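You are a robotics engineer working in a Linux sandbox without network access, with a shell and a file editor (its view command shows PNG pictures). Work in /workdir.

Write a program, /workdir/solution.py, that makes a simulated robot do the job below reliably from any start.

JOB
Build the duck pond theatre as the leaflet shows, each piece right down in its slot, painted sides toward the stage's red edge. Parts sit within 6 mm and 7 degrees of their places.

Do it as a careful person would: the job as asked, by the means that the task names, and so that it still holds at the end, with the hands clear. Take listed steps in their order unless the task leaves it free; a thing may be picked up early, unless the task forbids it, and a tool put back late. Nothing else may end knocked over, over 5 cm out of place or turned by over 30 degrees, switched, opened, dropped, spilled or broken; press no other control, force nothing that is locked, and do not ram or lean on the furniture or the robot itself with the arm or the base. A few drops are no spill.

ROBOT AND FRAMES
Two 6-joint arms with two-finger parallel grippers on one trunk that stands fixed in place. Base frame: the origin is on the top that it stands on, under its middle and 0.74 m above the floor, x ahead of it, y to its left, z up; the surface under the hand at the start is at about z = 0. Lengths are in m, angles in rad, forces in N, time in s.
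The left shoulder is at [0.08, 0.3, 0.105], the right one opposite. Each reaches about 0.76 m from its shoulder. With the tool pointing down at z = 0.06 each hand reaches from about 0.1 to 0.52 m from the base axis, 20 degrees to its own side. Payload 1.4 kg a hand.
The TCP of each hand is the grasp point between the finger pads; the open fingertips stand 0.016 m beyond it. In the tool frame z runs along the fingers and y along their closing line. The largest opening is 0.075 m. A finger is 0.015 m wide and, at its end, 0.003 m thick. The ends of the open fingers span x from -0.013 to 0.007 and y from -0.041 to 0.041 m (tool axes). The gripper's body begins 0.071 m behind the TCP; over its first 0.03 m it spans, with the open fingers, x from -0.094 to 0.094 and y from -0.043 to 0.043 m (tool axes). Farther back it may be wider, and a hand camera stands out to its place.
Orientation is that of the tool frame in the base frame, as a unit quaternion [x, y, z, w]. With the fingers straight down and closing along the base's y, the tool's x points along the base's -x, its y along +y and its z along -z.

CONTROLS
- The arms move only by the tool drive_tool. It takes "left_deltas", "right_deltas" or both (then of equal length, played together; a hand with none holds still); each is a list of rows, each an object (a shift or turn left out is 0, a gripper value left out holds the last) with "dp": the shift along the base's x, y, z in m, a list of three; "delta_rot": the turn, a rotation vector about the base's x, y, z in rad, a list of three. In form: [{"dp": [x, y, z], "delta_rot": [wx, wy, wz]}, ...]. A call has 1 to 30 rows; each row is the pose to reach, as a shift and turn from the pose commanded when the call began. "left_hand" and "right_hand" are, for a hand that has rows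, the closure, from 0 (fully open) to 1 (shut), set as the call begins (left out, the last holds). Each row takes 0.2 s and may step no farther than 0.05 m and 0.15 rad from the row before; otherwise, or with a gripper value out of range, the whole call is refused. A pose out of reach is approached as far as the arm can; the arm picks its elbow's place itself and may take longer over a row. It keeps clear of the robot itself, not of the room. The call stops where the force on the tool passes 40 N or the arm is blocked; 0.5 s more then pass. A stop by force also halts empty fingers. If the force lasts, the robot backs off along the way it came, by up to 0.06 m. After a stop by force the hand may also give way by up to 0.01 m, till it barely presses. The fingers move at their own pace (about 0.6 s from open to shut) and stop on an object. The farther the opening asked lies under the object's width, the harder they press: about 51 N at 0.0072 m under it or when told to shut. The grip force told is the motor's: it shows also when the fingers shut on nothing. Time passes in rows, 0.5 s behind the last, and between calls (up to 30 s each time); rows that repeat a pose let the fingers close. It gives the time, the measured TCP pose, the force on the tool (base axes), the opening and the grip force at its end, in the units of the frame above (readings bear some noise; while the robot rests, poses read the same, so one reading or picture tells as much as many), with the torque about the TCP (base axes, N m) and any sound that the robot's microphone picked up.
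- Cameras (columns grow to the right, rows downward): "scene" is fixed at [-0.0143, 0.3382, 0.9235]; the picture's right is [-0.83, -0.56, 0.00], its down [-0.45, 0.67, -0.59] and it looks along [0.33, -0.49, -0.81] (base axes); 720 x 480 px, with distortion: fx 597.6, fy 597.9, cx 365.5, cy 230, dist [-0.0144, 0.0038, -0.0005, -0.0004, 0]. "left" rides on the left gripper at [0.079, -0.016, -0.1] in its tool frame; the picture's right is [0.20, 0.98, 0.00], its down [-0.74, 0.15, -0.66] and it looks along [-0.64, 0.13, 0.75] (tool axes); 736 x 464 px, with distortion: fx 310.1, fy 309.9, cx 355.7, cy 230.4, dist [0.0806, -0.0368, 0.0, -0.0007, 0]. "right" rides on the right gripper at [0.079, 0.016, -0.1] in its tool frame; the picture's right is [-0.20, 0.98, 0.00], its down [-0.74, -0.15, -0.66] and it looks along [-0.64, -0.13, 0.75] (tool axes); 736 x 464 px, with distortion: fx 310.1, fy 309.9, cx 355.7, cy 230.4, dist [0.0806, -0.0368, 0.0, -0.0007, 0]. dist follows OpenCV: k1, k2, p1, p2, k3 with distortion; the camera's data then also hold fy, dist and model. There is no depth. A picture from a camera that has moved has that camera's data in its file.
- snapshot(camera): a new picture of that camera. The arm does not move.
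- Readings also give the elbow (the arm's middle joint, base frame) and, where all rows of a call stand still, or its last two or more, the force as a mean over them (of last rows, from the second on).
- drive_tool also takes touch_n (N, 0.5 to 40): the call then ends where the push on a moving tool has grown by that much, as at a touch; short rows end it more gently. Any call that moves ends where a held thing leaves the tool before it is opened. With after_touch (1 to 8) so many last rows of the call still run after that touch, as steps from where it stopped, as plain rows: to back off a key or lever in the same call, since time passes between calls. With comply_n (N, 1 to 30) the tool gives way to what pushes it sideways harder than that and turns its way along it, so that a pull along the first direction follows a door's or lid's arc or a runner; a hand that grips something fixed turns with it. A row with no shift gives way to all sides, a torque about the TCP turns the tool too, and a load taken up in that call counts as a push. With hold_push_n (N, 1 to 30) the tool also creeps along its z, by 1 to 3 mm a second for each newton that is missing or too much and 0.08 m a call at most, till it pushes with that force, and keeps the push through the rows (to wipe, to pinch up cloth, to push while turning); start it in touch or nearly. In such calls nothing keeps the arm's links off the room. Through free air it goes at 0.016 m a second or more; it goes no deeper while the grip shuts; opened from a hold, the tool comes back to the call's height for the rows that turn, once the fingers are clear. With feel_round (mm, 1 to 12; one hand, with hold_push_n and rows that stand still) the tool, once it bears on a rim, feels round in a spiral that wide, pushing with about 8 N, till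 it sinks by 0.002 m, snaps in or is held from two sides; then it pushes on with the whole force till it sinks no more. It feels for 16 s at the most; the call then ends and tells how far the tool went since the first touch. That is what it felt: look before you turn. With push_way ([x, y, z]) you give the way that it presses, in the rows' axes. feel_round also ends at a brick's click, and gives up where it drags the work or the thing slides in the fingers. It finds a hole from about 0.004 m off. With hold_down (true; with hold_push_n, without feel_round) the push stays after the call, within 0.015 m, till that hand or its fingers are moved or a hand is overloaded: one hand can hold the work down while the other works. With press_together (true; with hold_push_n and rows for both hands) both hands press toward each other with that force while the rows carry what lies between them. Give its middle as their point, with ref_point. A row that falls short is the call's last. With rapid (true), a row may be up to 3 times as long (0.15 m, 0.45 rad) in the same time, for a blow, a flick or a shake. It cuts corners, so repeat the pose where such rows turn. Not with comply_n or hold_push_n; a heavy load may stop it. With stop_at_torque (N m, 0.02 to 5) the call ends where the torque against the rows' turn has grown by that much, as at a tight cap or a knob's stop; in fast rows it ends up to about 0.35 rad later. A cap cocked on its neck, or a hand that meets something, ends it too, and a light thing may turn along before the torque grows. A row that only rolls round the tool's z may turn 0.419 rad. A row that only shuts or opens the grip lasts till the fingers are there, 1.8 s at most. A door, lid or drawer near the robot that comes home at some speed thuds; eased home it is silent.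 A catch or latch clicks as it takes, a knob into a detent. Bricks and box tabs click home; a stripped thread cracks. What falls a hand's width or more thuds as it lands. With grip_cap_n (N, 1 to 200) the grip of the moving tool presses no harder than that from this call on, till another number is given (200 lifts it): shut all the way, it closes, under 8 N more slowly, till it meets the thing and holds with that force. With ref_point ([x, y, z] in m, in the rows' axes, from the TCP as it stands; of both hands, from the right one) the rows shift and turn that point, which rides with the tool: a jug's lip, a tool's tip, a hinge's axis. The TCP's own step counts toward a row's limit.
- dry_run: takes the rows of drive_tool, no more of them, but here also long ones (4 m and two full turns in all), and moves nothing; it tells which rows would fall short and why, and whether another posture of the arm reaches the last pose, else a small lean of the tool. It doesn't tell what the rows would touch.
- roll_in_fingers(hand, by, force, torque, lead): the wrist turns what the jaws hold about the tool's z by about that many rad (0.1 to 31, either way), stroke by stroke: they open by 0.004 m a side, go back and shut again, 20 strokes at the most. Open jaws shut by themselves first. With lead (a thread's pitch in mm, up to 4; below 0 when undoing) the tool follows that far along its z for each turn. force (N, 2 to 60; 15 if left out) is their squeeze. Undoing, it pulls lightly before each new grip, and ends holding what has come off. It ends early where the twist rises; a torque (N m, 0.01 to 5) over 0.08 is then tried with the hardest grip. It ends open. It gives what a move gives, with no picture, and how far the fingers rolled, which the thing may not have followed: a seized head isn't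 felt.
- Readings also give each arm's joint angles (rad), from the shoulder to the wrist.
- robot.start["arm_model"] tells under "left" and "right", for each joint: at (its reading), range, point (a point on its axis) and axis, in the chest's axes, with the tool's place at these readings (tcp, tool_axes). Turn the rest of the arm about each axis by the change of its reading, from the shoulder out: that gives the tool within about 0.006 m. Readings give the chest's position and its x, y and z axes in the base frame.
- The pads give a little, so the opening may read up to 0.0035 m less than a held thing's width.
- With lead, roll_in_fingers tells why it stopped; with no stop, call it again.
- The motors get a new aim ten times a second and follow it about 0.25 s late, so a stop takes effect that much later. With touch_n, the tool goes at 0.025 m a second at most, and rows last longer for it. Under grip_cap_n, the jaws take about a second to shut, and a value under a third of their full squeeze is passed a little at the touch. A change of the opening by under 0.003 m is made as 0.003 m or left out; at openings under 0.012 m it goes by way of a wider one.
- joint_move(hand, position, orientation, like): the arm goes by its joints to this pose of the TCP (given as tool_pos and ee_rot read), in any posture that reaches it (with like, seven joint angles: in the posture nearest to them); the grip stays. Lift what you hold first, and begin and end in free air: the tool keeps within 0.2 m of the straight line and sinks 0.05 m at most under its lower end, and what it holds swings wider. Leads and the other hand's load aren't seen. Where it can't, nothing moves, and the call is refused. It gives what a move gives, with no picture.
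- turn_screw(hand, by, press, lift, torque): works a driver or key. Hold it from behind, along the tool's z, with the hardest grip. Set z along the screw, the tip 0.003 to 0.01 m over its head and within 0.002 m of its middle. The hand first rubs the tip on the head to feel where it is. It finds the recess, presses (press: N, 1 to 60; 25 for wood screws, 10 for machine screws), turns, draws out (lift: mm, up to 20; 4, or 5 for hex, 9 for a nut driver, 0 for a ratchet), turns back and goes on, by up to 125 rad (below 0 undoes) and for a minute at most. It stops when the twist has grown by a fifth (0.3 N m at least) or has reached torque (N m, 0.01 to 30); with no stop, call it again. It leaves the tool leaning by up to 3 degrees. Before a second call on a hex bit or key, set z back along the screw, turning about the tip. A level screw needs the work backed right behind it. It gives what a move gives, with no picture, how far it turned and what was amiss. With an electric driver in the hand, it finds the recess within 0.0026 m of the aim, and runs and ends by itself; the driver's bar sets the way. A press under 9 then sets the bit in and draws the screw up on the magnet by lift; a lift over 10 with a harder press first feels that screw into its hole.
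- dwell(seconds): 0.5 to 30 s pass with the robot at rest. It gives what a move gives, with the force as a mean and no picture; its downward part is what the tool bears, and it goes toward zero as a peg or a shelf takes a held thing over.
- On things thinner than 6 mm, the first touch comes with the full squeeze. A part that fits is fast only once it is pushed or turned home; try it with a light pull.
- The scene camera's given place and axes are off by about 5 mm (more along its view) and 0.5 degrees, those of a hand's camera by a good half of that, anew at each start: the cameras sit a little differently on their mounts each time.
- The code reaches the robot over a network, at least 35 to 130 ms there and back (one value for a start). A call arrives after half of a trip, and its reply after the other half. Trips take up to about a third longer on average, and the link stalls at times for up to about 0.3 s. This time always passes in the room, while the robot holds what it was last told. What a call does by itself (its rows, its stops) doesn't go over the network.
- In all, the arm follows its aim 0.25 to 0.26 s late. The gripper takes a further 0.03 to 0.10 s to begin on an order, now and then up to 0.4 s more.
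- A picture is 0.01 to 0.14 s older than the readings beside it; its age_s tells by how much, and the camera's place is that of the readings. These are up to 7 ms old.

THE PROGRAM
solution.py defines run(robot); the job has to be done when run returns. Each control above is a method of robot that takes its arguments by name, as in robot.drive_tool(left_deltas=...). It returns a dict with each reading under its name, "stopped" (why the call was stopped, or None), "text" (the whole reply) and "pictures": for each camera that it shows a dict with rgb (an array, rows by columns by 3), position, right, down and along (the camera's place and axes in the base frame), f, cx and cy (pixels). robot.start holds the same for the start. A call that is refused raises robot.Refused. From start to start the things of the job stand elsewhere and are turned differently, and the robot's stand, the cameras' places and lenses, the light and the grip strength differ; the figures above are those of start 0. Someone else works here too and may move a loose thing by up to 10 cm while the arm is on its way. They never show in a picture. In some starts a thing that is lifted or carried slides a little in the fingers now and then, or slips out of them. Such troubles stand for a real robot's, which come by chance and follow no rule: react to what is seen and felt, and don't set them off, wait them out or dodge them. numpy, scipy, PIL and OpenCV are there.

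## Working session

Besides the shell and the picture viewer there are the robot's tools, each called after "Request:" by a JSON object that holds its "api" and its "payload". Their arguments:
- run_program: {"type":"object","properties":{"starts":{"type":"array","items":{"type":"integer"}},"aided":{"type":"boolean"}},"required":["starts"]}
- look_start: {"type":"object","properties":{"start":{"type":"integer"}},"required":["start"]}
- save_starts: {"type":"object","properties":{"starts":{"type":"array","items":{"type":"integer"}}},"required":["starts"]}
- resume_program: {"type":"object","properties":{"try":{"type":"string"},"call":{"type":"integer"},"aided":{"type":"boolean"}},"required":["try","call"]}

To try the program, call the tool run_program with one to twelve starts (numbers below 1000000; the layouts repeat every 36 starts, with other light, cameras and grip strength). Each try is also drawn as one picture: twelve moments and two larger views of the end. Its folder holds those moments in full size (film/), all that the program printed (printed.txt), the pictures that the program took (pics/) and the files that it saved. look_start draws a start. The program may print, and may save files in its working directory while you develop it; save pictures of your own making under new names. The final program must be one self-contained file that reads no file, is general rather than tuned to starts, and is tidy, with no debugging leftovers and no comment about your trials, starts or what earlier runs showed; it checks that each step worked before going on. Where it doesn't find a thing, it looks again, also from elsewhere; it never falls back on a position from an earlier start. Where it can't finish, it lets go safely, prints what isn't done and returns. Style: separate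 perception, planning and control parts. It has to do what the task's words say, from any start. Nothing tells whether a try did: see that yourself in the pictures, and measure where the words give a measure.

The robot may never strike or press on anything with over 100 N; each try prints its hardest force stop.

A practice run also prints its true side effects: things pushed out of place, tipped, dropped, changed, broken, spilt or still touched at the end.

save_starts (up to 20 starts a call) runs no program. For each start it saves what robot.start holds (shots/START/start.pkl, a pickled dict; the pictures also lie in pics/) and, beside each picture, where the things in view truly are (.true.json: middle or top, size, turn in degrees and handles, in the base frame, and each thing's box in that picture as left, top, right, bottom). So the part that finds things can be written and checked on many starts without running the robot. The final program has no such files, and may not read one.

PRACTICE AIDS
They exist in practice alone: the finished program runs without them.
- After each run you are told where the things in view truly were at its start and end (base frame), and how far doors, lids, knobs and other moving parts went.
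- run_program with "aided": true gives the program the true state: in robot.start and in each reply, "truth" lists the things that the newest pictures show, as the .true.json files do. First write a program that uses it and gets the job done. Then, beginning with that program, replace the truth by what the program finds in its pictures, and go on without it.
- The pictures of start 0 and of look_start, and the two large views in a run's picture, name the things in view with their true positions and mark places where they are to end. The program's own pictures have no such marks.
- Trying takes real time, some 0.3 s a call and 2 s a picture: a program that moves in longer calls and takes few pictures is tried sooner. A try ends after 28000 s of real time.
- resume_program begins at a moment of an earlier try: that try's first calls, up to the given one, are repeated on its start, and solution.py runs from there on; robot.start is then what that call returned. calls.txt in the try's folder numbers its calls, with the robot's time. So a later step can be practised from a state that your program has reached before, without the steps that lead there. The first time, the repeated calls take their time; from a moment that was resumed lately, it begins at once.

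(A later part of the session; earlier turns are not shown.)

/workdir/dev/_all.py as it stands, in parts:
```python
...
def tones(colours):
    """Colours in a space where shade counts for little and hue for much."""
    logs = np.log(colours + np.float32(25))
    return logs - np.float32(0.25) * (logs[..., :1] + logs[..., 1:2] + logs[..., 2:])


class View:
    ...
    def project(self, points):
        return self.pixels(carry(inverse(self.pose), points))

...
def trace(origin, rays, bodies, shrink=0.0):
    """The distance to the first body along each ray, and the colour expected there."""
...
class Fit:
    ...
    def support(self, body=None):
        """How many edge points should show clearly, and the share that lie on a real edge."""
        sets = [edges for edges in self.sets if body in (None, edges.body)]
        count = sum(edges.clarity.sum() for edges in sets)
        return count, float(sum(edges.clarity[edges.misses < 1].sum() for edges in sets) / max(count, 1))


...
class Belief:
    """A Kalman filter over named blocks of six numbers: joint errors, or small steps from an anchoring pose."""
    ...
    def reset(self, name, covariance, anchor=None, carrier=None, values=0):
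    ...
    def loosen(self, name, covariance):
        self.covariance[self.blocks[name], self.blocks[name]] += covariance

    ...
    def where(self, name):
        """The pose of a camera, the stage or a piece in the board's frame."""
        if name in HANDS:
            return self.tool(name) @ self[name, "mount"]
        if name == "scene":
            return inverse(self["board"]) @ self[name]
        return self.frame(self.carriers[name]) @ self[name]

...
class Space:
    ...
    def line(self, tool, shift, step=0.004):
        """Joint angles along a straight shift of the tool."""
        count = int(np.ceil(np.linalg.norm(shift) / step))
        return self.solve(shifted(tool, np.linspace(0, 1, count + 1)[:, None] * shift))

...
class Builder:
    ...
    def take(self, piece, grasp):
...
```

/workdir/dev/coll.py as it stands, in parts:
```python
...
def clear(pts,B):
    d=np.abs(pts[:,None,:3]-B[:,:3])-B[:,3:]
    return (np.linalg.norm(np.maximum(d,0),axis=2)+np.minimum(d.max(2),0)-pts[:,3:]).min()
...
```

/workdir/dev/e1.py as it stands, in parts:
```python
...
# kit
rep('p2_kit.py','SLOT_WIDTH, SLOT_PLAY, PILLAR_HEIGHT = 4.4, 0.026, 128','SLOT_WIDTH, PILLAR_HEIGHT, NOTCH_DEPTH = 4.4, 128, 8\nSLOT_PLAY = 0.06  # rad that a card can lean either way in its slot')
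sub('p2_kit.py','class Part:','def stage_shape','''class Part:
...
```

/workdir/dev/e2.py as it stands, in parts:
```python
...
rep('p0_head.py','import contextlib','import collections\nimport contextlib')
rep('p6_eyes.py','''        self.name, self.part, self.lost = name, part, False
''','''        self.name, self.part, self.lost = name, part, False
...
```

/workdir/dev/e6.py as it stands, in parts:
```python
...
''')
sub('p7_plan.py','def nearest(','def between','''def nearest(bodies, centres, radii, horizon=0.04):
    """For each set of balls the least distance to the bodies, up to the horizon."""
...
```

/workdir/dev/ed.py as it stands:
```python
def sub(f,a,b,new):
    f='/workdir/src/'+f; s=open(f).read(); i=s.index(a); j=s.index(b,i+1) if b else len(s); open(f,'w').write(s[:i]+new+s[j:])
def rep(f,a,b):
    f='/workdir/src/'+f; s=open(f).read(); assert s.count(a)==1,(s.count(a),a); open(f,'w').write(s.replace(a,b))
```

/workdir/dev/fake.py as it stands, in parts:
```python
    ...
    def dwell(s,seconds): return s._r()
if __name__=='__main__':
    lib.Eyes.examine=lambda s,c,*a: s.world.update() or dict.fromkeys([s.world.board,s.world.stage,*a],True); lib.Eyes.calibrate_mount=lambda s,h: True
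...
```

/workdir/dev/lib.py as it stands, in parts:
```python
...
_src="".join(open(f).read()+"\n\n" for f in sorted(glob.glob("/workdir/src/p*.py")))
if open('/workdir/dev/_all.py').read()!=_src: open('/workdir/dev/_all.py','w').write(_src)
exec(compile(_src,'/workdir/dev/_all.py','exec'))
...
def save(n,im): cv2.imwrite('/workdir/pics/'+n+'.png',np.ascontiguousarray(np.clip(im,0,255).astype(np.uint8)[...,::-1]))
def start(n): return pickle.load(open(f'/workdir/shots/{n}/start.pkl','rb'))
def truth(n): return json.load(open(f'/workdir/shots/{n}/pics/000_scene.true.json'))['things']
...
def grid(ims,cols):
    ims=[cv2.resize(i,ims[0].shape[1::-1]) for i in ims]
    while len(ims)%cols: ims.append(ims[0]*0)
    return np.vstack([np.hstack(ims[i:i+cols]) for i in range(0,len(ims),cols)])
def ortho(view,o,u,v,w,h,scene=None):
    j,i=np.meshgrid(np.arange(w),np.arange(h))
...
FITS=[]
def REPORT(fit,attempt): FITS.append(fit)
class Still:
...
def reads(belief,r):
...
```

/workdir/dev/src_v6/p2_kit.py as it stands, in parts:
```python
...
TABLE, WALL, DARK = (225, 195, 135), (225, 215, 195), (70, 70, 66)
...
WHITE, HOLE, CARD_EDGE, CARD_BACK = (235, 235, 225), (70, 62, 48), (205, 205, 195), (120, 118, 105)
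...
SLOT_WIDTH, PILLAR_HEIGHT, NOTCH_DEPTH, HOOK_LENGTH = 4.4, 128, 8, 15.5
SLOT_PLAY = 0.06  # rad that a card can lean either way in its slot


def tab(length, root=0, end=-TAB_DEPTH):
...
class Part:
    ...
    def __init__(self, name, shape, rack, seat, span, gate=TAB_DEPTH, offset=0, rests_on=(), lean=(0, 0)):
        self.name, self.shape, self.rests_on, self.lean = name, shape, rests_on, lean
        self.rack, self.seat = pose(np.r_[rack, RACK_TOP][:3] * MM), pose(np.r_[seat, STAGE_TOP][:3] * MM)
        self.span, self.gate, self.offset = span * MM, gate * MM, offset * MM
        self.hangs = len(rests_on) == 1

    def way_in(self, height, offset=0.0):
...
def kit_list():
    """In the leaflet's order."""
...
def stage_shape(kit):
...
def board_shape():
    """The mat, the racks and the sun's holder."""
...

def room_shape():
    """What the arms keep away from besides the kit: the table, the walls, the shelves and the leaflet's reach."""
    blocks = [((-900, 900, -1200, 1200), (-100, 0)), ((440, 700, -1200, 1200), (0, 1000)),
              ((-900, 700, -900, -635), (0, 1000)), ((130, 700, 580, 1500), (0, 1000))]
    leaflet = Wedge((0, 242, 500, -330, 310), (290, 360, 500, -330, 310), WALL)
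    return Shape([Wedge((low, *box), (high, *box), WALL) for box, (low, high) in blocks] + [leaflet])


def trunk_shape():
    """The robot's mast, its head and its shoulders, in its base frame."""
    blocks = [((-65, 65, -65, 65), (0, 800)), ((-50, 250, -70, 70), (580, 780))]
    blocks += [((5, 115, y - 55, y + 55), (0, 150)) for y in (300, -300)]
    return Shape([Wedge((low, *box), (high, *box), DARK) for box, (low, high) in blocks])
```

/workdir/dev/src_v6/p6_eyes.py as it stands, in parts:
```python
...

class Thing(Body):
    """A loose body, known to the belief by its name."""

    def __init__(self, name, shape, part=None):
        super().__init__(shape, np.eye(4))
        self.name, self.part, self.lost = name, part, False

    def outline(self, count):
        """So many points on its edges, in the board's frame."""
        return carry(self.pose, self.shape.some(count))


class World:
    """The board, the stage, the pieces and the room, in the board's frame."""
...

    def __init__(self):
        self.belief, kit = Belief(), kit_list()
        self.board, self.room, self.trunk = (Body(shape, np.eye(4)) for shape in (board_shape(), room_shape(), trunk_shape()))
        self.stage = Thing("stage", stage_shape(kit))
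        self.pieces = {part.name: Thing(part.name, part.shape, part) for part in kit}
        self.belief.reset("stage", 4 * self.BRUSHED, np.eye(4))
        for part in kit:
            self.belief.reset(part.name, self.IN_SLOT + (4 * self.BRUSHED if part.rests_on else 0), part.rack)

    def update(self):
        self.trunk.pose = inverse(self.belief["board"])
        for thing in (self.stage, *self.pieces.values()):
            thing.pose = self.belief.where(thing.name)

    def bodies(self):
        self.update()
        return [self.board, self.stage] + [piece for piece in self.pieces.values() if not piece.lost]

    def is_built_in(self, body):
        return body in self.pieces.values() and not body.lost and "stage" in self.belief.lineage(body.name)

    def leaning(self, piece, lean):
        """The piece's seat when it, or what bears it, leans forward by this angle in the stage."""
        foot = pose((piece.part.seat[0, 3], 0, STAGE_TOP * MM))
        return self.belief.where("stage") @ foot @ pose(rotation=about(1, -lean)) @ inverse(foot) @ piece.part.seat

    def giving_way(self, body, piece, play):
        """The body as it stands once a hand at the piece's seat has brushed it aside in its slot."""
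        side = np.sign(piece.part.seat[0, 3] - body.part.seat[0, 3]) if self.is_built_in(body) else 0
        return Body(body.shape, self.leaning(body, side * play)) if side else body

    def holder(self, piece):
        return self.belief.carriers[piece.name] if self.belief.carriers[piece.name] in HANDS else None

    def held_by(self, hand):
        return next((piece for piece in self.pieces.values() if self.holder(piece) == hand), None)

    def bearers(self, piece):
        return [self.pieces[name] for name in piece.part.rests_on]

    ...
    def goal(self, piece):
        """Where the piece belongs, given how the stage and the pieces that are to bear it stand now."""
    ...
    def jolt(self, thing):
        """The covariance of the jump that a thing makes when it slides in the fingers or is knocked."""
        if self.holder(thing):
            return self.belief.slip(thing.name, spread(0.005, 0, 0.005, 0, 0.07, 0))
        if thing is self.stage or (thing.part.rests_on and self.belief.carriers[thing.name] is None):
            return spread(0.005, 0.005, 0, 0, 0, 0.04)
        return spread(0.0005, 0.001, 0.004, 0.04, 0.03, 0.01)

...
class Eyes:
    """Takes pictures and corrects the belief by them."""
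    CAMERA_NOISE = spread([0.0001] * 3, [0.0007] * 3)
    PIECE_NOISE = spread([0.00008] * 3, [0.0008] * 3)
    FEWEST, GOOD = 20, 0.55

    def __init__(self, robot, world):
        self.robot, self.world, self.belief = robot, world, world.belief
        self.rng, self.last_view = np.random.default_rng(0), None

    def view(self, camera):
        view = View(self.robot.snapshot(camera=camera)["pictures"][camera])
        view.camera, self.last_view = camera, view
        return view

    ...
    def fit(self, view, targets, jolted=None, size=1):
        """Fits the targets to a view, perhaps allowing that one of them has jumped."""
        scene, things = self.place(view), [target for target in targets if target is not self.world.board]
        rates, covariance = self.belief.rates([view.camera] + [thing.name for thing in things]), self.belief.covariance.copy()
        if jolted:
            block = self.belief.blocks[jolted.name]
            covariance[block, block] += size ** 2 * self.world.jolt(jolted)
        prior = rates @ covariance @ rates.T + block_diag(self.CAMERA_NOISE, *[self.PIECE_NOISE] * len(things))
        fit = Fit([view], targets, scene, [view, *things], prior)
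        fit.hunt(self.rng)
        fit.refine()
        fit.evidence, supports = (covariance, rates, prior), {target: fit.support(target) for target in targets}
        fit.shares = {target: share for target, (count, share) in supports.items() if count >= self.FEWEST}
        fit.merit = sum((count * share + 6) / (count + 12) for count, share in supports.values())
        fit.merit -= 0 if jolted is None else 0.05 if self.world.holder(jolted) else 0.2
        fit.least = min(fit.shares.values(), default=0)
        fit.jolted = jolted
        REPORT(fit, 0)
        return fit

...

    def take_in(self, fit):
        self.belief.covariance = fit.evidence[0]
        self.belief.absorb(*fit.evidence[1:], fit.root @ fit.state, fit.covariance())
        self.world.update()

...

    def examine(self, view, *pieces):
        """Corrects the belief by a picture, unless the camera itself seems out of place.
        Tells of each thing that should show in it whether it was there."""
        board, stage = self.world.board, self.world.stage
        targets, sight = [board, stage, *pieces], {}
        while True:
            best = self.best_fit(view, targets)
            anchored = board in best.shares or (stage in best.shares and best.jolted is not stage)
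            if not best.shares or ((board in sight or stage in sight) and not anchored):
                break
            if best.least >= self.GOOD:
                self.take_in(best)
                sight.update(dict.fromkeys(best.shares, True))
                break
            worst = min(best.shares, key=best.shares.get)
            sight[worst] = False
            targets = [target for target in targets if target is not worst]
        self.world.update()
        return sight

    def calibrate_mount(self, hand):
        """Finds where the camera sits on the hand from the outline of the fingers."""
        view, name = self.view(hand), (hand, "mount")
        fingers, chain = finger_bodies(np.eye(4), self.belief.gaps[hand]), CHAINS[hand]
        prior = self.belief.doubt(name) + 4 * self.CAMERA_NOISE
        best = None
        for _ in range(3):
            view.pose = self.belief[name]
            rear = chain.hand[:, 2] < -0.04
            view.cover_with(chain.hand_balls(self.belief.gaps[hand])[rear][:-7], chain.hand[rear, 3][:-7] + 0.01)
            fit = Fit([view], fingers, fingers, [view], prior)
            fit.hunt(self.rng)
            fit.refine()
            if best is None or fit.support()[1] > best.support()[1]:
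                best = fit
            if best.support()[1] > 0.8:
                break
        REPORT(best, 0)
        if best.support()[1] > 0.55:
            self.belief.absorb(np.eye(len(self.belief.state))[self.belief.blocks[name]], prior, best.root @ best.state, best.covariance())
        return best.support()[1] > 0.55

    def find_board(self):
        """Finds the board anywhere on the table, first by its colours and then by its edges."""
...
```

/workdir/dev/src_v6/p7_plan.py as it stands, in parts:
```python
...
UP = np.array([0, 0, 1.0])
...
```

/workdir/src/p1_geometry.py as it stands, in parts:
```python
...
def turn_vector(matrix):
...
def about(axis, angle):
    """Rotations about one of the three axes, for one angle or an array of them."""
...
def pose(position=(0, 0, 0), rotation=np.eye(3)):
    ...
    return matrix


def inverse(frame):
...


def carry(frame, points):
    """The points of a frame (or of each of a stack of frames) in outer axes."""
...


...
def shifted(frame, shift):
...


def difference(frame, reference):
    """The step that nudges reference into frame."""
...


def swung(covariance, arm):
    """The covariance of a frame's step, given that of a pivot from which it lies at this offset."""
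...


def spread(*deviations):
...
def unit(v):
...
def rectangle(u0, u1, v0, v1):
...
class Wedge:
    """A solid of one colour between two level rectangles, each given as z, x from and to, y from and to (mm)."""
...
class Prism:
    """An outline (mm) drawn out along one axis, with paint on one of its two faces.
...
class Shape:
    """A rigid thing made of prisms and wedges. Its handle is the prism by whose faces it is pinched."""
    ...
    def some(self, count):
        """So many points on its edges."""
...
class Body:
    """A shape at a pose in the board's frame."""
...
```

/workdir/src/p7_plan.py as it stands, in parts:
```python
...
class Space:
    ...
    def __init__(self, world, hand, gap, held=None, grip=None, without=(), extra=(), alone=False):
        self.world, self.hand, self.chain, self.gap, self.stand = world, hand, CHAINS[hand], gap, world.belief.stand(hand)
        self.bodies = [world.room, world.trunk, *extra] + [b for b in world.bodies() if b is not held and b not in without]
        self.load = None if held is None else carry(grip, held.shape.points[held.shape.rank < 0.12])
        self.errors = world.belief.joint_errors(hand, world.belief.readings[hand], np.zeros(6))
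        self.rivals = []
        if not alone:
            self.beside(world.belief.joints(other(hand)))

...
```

```bash
cd /workdir; cat > src/p4b_finder.py <<'E'
# ======================================================================================
# Perception: finding a thing anywhere in a picture
# ======================================================================================


def hues(colours):
    """Tones in which shade counts for still less."""
    values = tones(np.minimum(colours, 255))
    return values - 0.5 * values.mean(-1, keepdims=True)


def surface(shape, count=160):
    """Patches of a shape as it looks from six sides: their middles, their normals scaled by their areas, and their colours."""
    size, patches = shape.high - shape.low, []
    pitch = np.sqrt(2 * size @ np.roll(size, 1) / count)
    for side in np.r_[np.eye(3), -np.eye(3)]:
        counts = np.where(side, 1, np.ceil(size / pitch)).astype(int)
        eye = (shape.low + shape.high) / 2 + 50 * side
        rays = unit(shape.low + size * (np.array(list(np.ndindex(*counts))) + 0.5) / counts - eye)
        reach, colours = trace(eye, rays, [Body(shape, np.eye(4))])
        area = np.prod(np.where(side, 1, size / counts))
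        patches += [(eye + far * ray, area * side, colour) for far, ray, colour in zip(reach, rays, colours) if np.isfinite(far)]
    return map(np.array, zip(*patches))


class Ground:
    """How high the table and what lies on it are."""
    CORNER, CELL, SIZE = np.array([-0.35, -0.6]), 0.003, np.array([230, 400])

    def __init__(self, bodies):
        eye = 50 * UP
        spots = self.CORNER + self.CELL * np.indices(self.SIZE).reshape(2, -1).T
        rays = unit(np.pad(spots, ((0, 0), (0, 1))) - eye)
        self.heights = np.maximum(eye[2] + rays[:, 2] * trace(eye, rays, bodies)[0], 0).reshape(self.SIZE)

    def holds(self, points):
        return (np.abs((points[..., :2] - self.CORNER) / (self.CELL * self.SIZE) - 0.5) < 0.5).all(-1)

    def rest(self, shape, frames):
        """The poses raised or lowered till the shape touches."""
        points = carry(frames, shape.some(50))
        cells = np.clip(np.rint((points[..., :2] - self.CORNER) / self.CELL).astype(int), 0, self.SIZE - 1)
        return shifted(frames, (self.heights[cells[..., 0], cells[..., 1]] - points[..., 2]).max(1)[:, None] * UP)


class Finder:
    """Proposes poses at which a shape accounts for colours in a picture that the rest of the scene does not."""
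    STRIDE, CAP = 2, 0.3

    def __init__(self, view, shape, scene, ground, rng):
        self.view, self.shape, self.ground, self.rng, self.eye = view, shape, ground, rng, view.pose[:3, 3]
        self.size = view.size // self.STRIDE
        seen = cv2.resize(view.image, tuple(self.size), interpolation=cv2.INTER_AREA).reshape(-1, 3)
        self.rays = view.rays((np.indices(self.size[::-1]).reshape(2, -1).T[:, ::-1] + 0.5) * self.STRIDE - 0.5)
        self.reach, expected = trace(self.eye, self.rays, scene)
        shown = np.isinf(view.cover[::self.STRIDE, ::self.STRIDE].ravel())
        known = shown & np.isfinite(self.reach)
        tint = np.median(seen[known] / expected[known], 0) if known.any() else np.ones(3)
        self.points, self.areas, colours = surface(shape)
        palette, self.kinds = np.unique(colours.round(-1), axis=0, return_inverse=True)
        misfits = np.linalg.norm(hues(seen) - hues(palette * tint)[:, None], axis=2)
        self.gains = shown * (self._unexplained(seen, expected, tint, shown) - np.minimum(misfits, self.CAP))

    def _unexplained(self, seen, expected, tint, shown):
        """How far each pixel is from the colours that the scene should have there or next to it."""
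        palette, kinds = np.unique(expected.round(-1), axis=0, return_inverse=True)
        least, seen_hues = np.full(len(seen), self.CAP), hues(seen)
        for kind, colour in enumerate(palette):
            here = kinds == kind
            usual = np.median(seen[here & shown], 0) if (here & shown).sum() > 1500 else colour * tint
            near = cv2.dilate(here.reshape(self.size[::-1]).astype(np.uint8), np.ones((3, 3))).ravel() > 0
            least[near] = np.minimum(least[near], np.linalg.norm(seen_hues[near] - hues(usual), axis=1))
        return least

    def score(self, frames):
        offsets = carry(frames, self.points) - self.eye
        lengths = np.linalg.norm(offsets, axis=2)
        facing = -(carry(pose(rotation=frames[:, :3, :3]), self.areas) * offsets).sum(2) / lengths ** 3
        cells = (self.view.pixels(offsets @ self.view.pose[:3, :3]) + 0.5) // self.STRIDE
        inside = ((cells >= 0) & (cells < self.size)).all(2)
        index = np.where(inside, cells @ (1, self.size[0]), 0).astype(int)
        weights = np.maximum(facing, 0) * inside * (lengths < self.reach[index] + 0.004)
        return (weights * self.gains[self.kinds, index]).sum(1) * self.ground.holds(frames[:, :3, 3])

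    def _seeds(self, rests, tilt, count):
        """Poses that put a patch of the shape on a pixel of its colour."""
        floor = self.eye + self.rays * (self.eye[2] / np.maximum(-self.rays[:, 2:], 1e-3))
        odds = (np.maximum(self.gains, 0) ** 2 * self.ground.holds(floor) + 1e-12) * np.bincount(self.kinds)[:, None]
        kinds, pixels = np.unravel_index(self.rng.choice(odds.size, count, p=odds.ravel() / odds.sum()), odds.shape)
        patches = np.argmax((self.kinds == kinds[:, None]) * self.rng.random((count, len(self.kinds))), 1)
        tilts = Rotation.from_rotvec(tilt * self.rng.standard_t(2, (count, 3))).as_matrix()
        frames = pose(rotation=about(2, self.rng.uniform(-np.pi, np.pi, count)) @ tilts @ self.rng.choice(rests, count))
        for _ in range(2):
            spots = carry(frames, self.points[patches, None])[:, 0]
            hits = self.eye + self.rays[pixels] * (spots[:, 2:] - self.eye[2]) / np.minimum(self.rays[pixels, 2:], -1e-3)
            frames = self.ground.rest(self.shape, shifted(frames, hits - spots))
        return frames

    def _polish(self, frame, tilt):
        middle, size = pose((self.shape.low + self.shape.high) / 2), np.linalg.norm(self.shape.high - self.shape.low)
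        frames = frame[None]
        for scatter in np.geomspace(0.1 * size, 0.001, 9):
            frames = np.repeat(frames @ middle, 240 // len(frames), 0)
            steps = self.rng.normal(size=(len(frames), 6)) * (self.rng.random((len(frames), 6)) < 0.6)
            steps *= np.r_[[scatter] * 3, tilt, tilt, 2 * scatter / size]
            frames = pose(frames[:, :3, 3] + steps[:, :3], Rotation.from_rotvec(steps[:, 3:]).as_matrix() @ frames[:, :3, :3])
            frames = self.ground.rest(self.shape, frames @ inverse(middle))
            frames = frames[np.argsort(-self.score(frames))[:6]]
        return frames[0]

    def proposals(self, rests, tilt, count):
        """So many different poses, the best first. The shape rests in one of these attitudes, about so much tilted."""
        frames = np.concatenate([self._seeds(rests, tilt, 2000) for _ in range(10)])
        scores, found = np.concatenate([self.score(part) for part in np.split(frames, 10)]), []
        corners = np.array(list(itertools.product(*zip(self.shape.low, self.shape.high))))
        for _ in range(2 * count):
            seed = frames[scores.argmax()]
            found.append(self._polish(seed, tilt))
            for frame in (seed, found[-1]):
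                apart = np.linalg.norm(carry(frames, corners) - carry(frame, corners), axis=2).mean(1)
                scores[apart < 0.2 * np.linalg.norm(corners[0] - corners[-1])] = -np.inf
        return [found[k] for k in np.argsort(-self.score(np.array(found)))[:count]]
E
cat > /tmp/e.py <<'E'
import sys; sys.path.insert(0,'/workdir/dev')
from ed import *
sub('p2_kit.py','def room_shape','def trunk_shape','''def leaflet_shape():
    return Shape([Prism(rectangle(-210, 210, 0, 305), (0, 2), WHITE, WHITE)])


def room_shape(leaflet_reach):
    """What the arms keep away from besides the kit: the table, the walls, the shelves and, as long as the leaflet
    is not found, all the room that it may take."""
    blocks = [((-900, 900, -1200, 1200), (-100, 0)), ((440, 700, -1200, 1200), (0, 1000)),
              ((-900, 700, -900, -635), (0, 1000)), ((130, 700, 580, 1500), (0, 1000))]
    leaflet = Wedge((0, 225, 500, -330, 310), (280, 365, 500, -330, 310), WALL)
    return Shape([Wedge((low, *box), (high, *box), WALL) for box, (low, high) in blocks] + [leaflet] * leaflet_reach)


''')
rep('p2_kit.py','''SLOT_PLAY = 0.06  # rad that a card can lean either way in its slot
''','''SLOT_PLAY = 0.06  # rad that a card can lean either way in its slot
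LEAFLET_LEAN = np.radians(28)
''')
sub('p6_eyes.py','class Thing','    def outline','''class Thing(Body):
    """A loose body, known to the belief by its name. Left to itself it rests with one of these leans."""

    def __init__(self, name, shape, leans, part=None):
        super().__init__(shape, np.eye(4))
        self.name, self.part, self.rests, self.lost = name, part, about(1, leans), False

    @property
    def middle(self):
        return carry(self.pose, (self.shape.low + self.shape.high) / 2)

''')
sub('p6_eyes.py','    def __init__(self):\n        self.belief, kit','    def is_built_in','''    def __init__(self):
        self.belief, kit = Belief(), kit_list()
        self.board, self.trunk = Body(board_shape(), np.eye(4)), Body(trunk_shape(), np.eye(4))
        self.rooms = {lost: Body(room_shape(lost), np.eye(4)) for lost in (False, True)}
        self.stage, self.leaflet = Thing("stage", stage_shape(kit), [0]), Thing("leaflet", leaflet_shape(), [LEAFLET_LEAN])
        self.pieces = {part.name: Thing(part.name, part.shape, [np.pi / 2, -np.pi / 2] + [0] * part.stands, part) for part in kit}
        self.things = [self.stage, self.leaflet, *self.pieces.values()]
        self.belief.reset("stage", 4 * self.BRUSHED, np.eye(4))
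        self.belief.reset("leaflet", self.BRUSHED, pose((0.25, 0, 0), self.leaflet.rests[0]))
        self.leaflet.lost = True
        for part in kit:
            self.belief.reset(part.name, self.IN_SLOT + (4 * self.BRUSHED if part.rests_on else 0), part.rack)

    def update(self):
        self.trunk.pose = inverse(self.belief["board"])
        for thing in self.things:
            thing.pose = self.belief.where(thing.name)

    def bodies(self):
        self.update()
        return [self.board] + [thing for thing in self.things if not thing.lost]

    def obstacles(self):
        return [self.rooms[self.leaflet.lost], self.trunk] + self.bodies()

    def is_loose(self, thing):
        """Whether it is neither held nor in a slot."""
        racked = thing.part and not thing.part.stands and (np.abs(difference(thing.pose, thing.part.rack)) < [0.008] * 3 + [0.15] * 3).all()
        return not racked and self.belief.carriers[thing.name] is None

    def vagueness(self, thing, shift):
        """The covariance of a loose thing whose points are about so far off."""
        size, tilts = np.linalg.norm(thing.shape.high - thing.shape.low), thing.part is not None
        turns = spread(0, 0, 0, *(2 * shift / np.linalg.norm((thing.shape.high - thing.shape.low) * (1 - np.eye(3)), axis=1)))
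        axes = block_diag(np.eye(3), thing.pose[:3, :3])
        covariance = spread(shift, shift, 0.4 * shift * tilts, 0, 0, 2 * shift / size) + tilts * axes @ turns @ axes.T
        return swung(covariance, thing.pose[:3, 3] - thing.middle)

''')
rep('p2_kit.py','''        self.hangs = len(rests_on) == 1
''','''        self.hangs, self.stands = len(rests_on) == 1, len(rests_on) == 2
''')
rep('p6_eyes.py','''        if thing is self.stage or (thing.part.rests_on and self.belief.carriers[thing.name] is None):
            return spread(0.005, 0.005, 0, 0, 0, 0.04)
''','''        if self.is_loose(thing):
            return self.vagueness(thing, 0.005)
''')
rep('p7_plan.py','[world.room, world.trunk, *extra] + [b for b in world.bodies() if b is not held and b not in without]','[*extra] + [body for body in world.obstacles() if body is not held and body not in without]')
sub('p6_eyes.py','        fit.evidence, supports','    def take_in','''        fit.evidence, fit.supports = (covariance, rates, prior), {target: fit.support(target) for target in targets}
        fit.leads = {target: count * (share - self.GOOD) for target, (count, share) in fit.supports.items()}
        fit.merit = sum((count * share + 6) / (count + 12) for count, share in fit.supports.values())
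        if jolted:
            fit.merit -= 0.05 + 4 / (fit.supports[jolted][0] + 12) if self.world.holder(jolted) else 0.2
        fit.jolted = jolted
        REPORT(fit, 0)
        return fit

    def best_fit(self, view, targets):
        """The plain fit, or one in which a target that fits poorly has jumped, if that is better by enough."""
        best = self.fit(view, targets)
        for target in sorted(targets, key=best.leads.get):
            loose = None if target is self.world.board else target
            for size in (1, 2.5):
                count, share = best.supports[target]
                if count > (60 if target is self.world.stage else 20) and share < (0.85 if loose and self.world.holder(loose) else 0.68):
                    best = max(best, self.fit(view, targets, loose, size), key=lambda fit: fit.merit)
        if best.jolted:
            SAY("jolted", best.jolted.name)
        return best

''')
sub('p6_eyes.py','    def examine','    def calibrate_mount','''    def examine(self, view, *things):
        """Corrects the belief by a picture, unless the camera itself seems out of place.
        Tells of each thing that shows clearly enough whether it was there."""
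        board, stage = self.world.board, self.world.stage
        targets, sight = list(dict.fromkeys([board] + [stage] * (not stage.lost) + list(things))), {}
        while targets:
            best = self.best_fit(view, targets)
            seen = [target for target in targets if best.leads[target] > self.LEAD]
            if (board in sight or stage in sight) and not (board in seen or (stage in seen and best.jolted is not stage)):
                break
            worst = min(targets, key=lambda target: (best.leads[target] > -self.LEAD, best.supports[target][1]))
            if best.leads[worst] > -self.LEAD:
                if seen:
                    self.take_in(best)
                sight.update(dict.fromkeys(seen, True))
                break
            sight[worst] = False
            targets.remove(worst)
        self.world.update()
        return sight

    def find(self, view, thing):
        """Looks for a lost thing all over a picture, and in its seat and its rack. Tells whether it is found."""
        world, last = self.world, (self.belief[thing.name], self.belief.carriers[thing.name])
        thing.lost = True
        self.examine(view)
        scene = [body for body in self.place(view) if not (thing is world.stage and world.is_built_in(body))]
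        finder = Finder(view, thing.shape, scene + [world.trunk], Ground([b for b in scene if b in (world.board, world.stage)]), self.rng)
        places = [(frame, None) for frame in finder.proposals(thing.rests, 0.06 * bool(thing.part), 4)]
        if thing.part:
            bearer = thing.part.rests_on[0] if thing.part.hangs else "stage"
            places += [(thing.part.rack, None), (inverse(self.belief.where(bearer)) @ world.goal(thing), bearer)]

        def suppose(place):
            self.belief.reset(thing.name, World.TIPPED, *place)
            world.update()
            if world.is_loose(thing):
                self.belief.loosen(thing.name, world.vagueness(thing, 0.012 * np.linalg.norm(thing.middle - view.pose[:3, 3])))

        def lead(place):
            suppose(place)
            count, share = self.fit(view, [world.board, thing]).supports[thing]
            SAY("proposal", thing.name, count, share, thing.middle * 1000, turn_vector(thing.pose) * 57.3)
            return np.sqrt(count) * (share - self.GOOD)

        thing.lost = False
        most, place = max(((lead(place), place) for place in places), key=lambda option: option[0])
        suppose(place)
        if most < 0.9 or not self.examine(view, thing).get(thing):
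            suppose(last)
            thing.lost = True
        return not thing.lost

''')
rep('p6_eyes.py','FEWEST, GOOD = 20, 0.55','GOOD, LEAD = 0.55, 4')
E
python3 /tmp/e.py; cat > dev/t64.py <<'E'
import sys; sys.path.insert(0,'/workdir/dev')
from lib import *
import lib
L=[]
lib.SAY=lambda *a:L.append(a)
ims=[]
for n in map(int,sys.argv[1:]):
    st=start(n); w=World(); e=Eyes(Still(st),w); reads(w.belief,st); ok=e.find_board(); v=e.last_view
    T=[t for t in truth(n) if 'arch' in t['name']]
    for th in (w.leaflet,w.pieces['arch']):
        t=time.time(); L.clear(); ok=e.find(v,th)
        print(n,th.name,ok,'%.1fs'%(time.time()-t),(th.pose[:3,3] if th is w.leaflet else carry(w.belief['board'],th.middle)).round(3),(turn_vector(th.pose)*57.3).round(),' '.join('%d/%.2f'%x[2:4] for x in L if x[0]=='proposal'),T[0]['centre'] if T and th.part else '')
E
python3 dev/t64.py 0 6 10 15 16
```

```text
0 leaflet True 2.2s [ 0.246 -0.055  0.001] [-0. 28. -0.] 255/0.39 255/0.39 257/0.39 263/0.92 
0 arch True 2.2s [ 0.443 -0.161  0.035] [ 1. -0.  0.] 179/0.92 96/0.95 137/0.01 148/0.01 179/0.90 109/0.08 [0.439, -0.16, 0.029]
6 leaflet False 2.6s [0.25 0.   0.  ] [ 0. 28.  0.] 256/0.89 256/0.90 256/0.89 256/0.90 
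6 arch False 2.2s [ 0.493 -0.105  0.029] [0. 0. 0.] 131/0.12 104/0.19 112/0.20 97/0.16 203/0.00 94/0.12 [0.548, -0.073, 0.02]
10 leaflet True 2.6s [ 0.248 -0.     0.001] [ 0. 28.  0.] 300/0.92 300/0.92 300/0.92 300/0.92 
10 arch False 2.1s [ 0.495 -0.115  0.028] [0. 0. 0.] 17/0.36 41/0.59 34/0.42 20/0.49 133/0.01 150/0.08 [0.554, -0.284, 0.01]
15 leaflet False 2.0s [0.25 0.   0.  ] [ 0. 28.  0.] 267/0.07 279/0.24 267/0.08 267/0.08 
15 arch False 2.1s [ 0.443 -0.156  0.029] [0. 0. 0.] 224/0.52 213/0.30 226/0.37 206/0.37 123/0.00 114/0.09 [0.498, -0.288, 0.02]
16 leaflet True 2.6s [ 0.216 -0.078  0.001] [-1. 29.  4.] 262/0.82 262/0.82 262/0.82 262/0.82 
16 arch False 2.0s [ 0.438 -0.166  0.029] [0. 0. 0.] 102/0.48 124/0.03 95/0.14 32/0.31 187/0.05 142/0.06 [0.471, -0.176, 0.029]
```

```bash
cd /workdir; cat > dev/t64.py <<'E'
import sys; sys.path.insert(0,'/workdir/dev')
from lib import *
import lib
L=[]; F=[]
lib.SAY=lambda *a:L.append(a)
_p=Finder.proposals
def spy(s,*a):
    r=_p(s,*a); F.append((s,r)); return r
Finder.proposals=spy
def picture(crop=None):
    s,r=F[-1]; im=np.clip(s.view.image,0,255).astype(np.uint8).copy()
    for f,c in list(zip(r,((255,0,255),(0,255,255),(255,255,0),(0,0,255))))[::-1]:
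        for p in s.view.project(carry(f,s.shape.some(200))): cv2.circle(im,tuple(np.round(p).astype(int)),0,c,-1)
    g=s.gains.max(0).reshape(s.size[::-1]); g=cv2.resize(np.dstack([np.clip(g*1200,0,255)]*3),im.shape[1::-1],interpolation=0).astype(np.uint8)
    return np.hstack([im,g])
if __name__=='__main__':
  ims=[]
  for n in map(int,sys.argv[1:]):
    st=start(n); w=World(); e=Eyes(Still(st),w); reads(w.belief,st); w.pieces['arch'].lost=True; ok=e.find_board(); v=e.last_view
    T=[t for t in truth(n) if 'arch' in t['name']]
    for th in (w.leaflet,w.pieces['arch']):
        t=time.time(); L.clear(); FITS.clear(); ok=e.find(v,th)
        print(n,th.name,ok,'%.1fs'%(time.time()-t),(th.pose[:3,3] if th is w.leaflet else carry(w.belief['board'],th.middle)).round(3),(turn_vector(th.pose)*57.3).round(),' '.join('%d/%.2f'%x[2:4] for x in L if x[0]=='proposal'),T[0]['centre'] if T and th.part else '',np.round(list(FITS[-1].supports.values()),2).ravel())
        if th.part or not ok: ims.append(picture())
  save('a',grid(ims[:4],1))
E
python3 dev/t64.py 6 10 15 16 && echo ok
```

```text
6 leaflet False 2.9s [0.25 0.   0.  ] [ 0. 28.  0.] 256/0.90 256/0.90 256/0.90 256/0.90  [531.37   0.96 712.16   0.81]
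6 arch False 2.0s [ 0.493 -0.105  0.029] [0. 0. 0.] 126/0.15 107/0.16 118/0.24 105/0.16 76/0.17 94/0.12 [0.548, -0.073, 0.02] [524.17   0.96  94.53   0.12]
10 leaflet True 2.4s [ 0.248 -0.     0.001] [ 0. 28.  0.] 300/0.92 300/0.92 300/0.91 300/0.92  [809.2    0.93 683.     0.87 300.     0.91]
10 arch False 2.0s [ 0.495 -0.115  0.028] [0. 0. 0.] 44/0.25 69/0.23 19/0.37 29/0.61 133/0.01 155/0.08 [0.554, -0.284, 0.01] [764.11   0.93 155.7    0.08]
15 leaflet False 2.1s [0.25 0.   0.  ] [ 0. 28.  0.] 267/0.07 278/0.28 266/0.08 267/0.08  [796.03   0.9  267.74   0.08]
15 arch False 2.2s [ 0.443 -0.156  0.029] [0. 0. 0.] 224/0.52 213/0.30 226/0.37 206/0.37 123/0.00 114/0.09 [0.498, -0.288, 0.02] [769.66   0.91 114.43   0.09]
16 leaflet True 3.1s [ 0.216 -0.078  0.001] [-1. 29.  4.] 262/0.82 262/0.82 262/0.82 262/0.82  [647.5    0.93 672.9    0.9  237.4    0.58]
16 arch False 2.1s [ 0.438 -0.166  0.029] [0. 0. 0.] 33/0.29 99/0.15 44/0.29 99/0.46 187/0.04 142/0.06 [0.471, -0.176, 0.029] [638.49   0.93 142.54   0.06]
ok
```

View /workdir/pics/a.png

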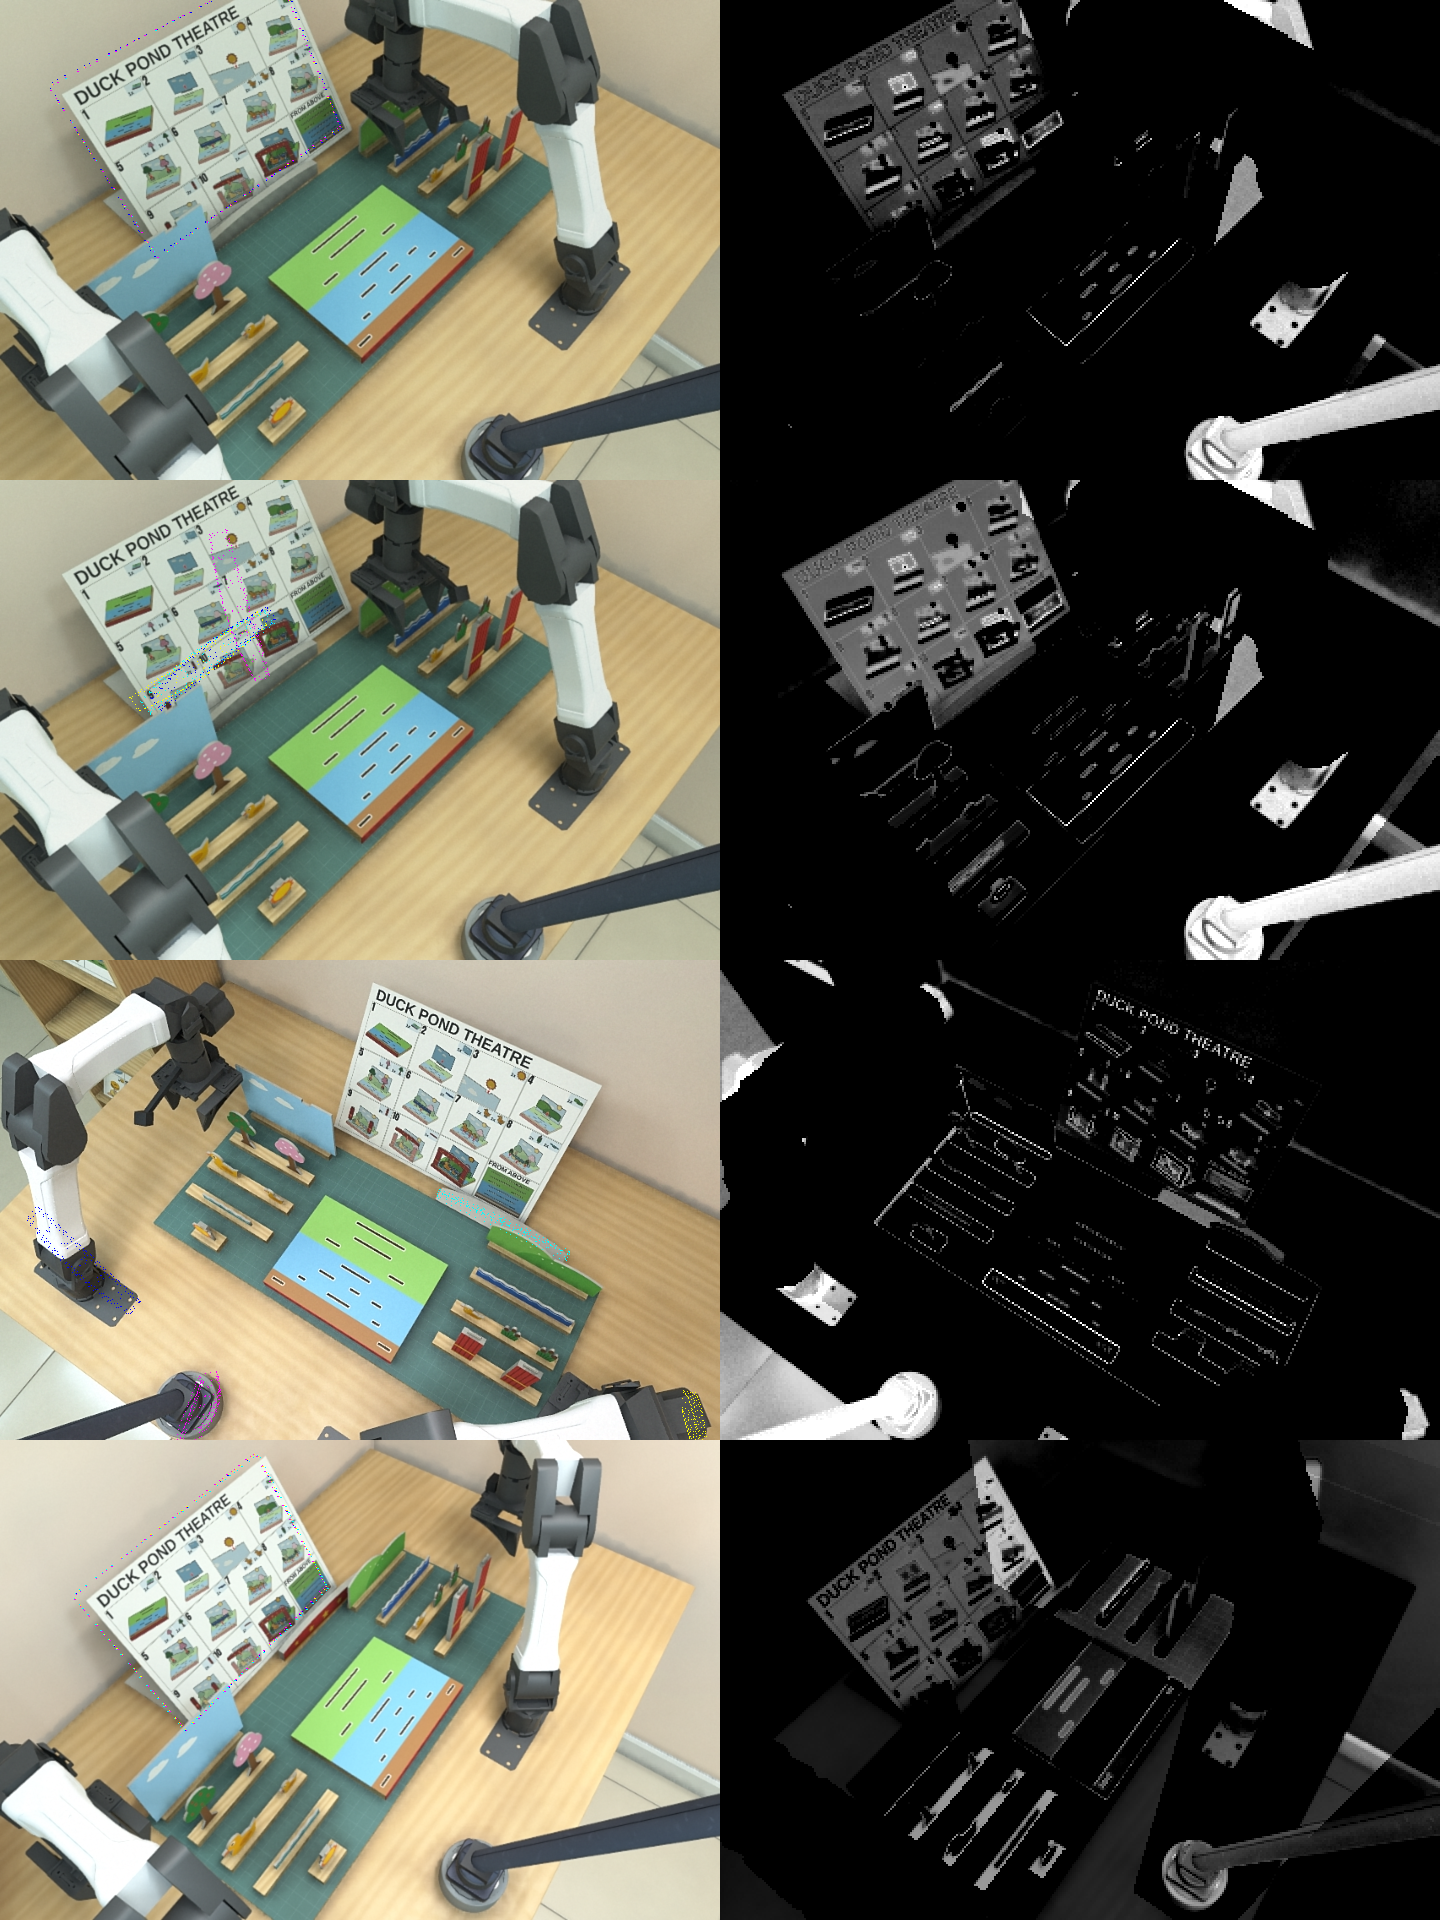

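```bash
cd /workdir; python3 - <<'E'
import sys; sys.path.insert(0,'/workdir/dev')
from lib import *
import lib
lib.SAY=lambda *a:None
ims=[]
for n in (10,8):
    st=start(n); w=World(); e=Eyes(Still(st),w); reads(w.belief,st); ok=e.find_board(); v=e.last_view; e.place(v)
    x,y={10:(0.248,0),8:(0.240,-0.003)}[n]
    up=np.array([np.sin(LEAFLET_LEAN),0,np.cos(LEAFLET_LEAN)])
    im,m=ortho(v,np.array([x,y+0.23,0])+0.32*up,(0,-0.0006,0),-0.0006*up,770,570); im=np.ascontiguousarray(np.clip(im,0,255).astype(np.uint8))
    for yy in range(-200,201,50): u=int((230-yy)/.6); cv2.line(im,(u,550),(u,570),(255,0,0)); cv2.putText(im,str(yy),(u+2,565),0,.4,(255,0,0))
    for zz in range(0,301,25): u=int((320-zz)/.6); cv2.line(im,(745,u),(770,u),(255,0,0)); cv2.putText(im,str(zz),(742,u-2),0,.4,(255,0,0))
    ims.append(im)
    im,m=ortho(v,(0.65,0.9,0),(0,-0.0024,0),(-0.0024,0,0),770,570); im=np.ascontiguousarray(np.clip(im,0,255).astype(np.uint8))
    for yy in range(-800,801,200): u=int((900-yy)/2.4); cv2.line(im,(u,0),(u,570),(255,0,0)); cv2.putText(im,str(yy),(u+2,565),0,.4,(255,0,0))
    for zz in range(-600,601,100): u=int((650-zz)/2.4); cv2.line(im,(0,u),(770,u),(255,0,0)); cv2.putText(im,str(zz),(735,u-2),0,.4,(255,0,0))
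    ims.append(im)
save('a',grid(ims,2))
E
echo ok
```

```text
ok
```

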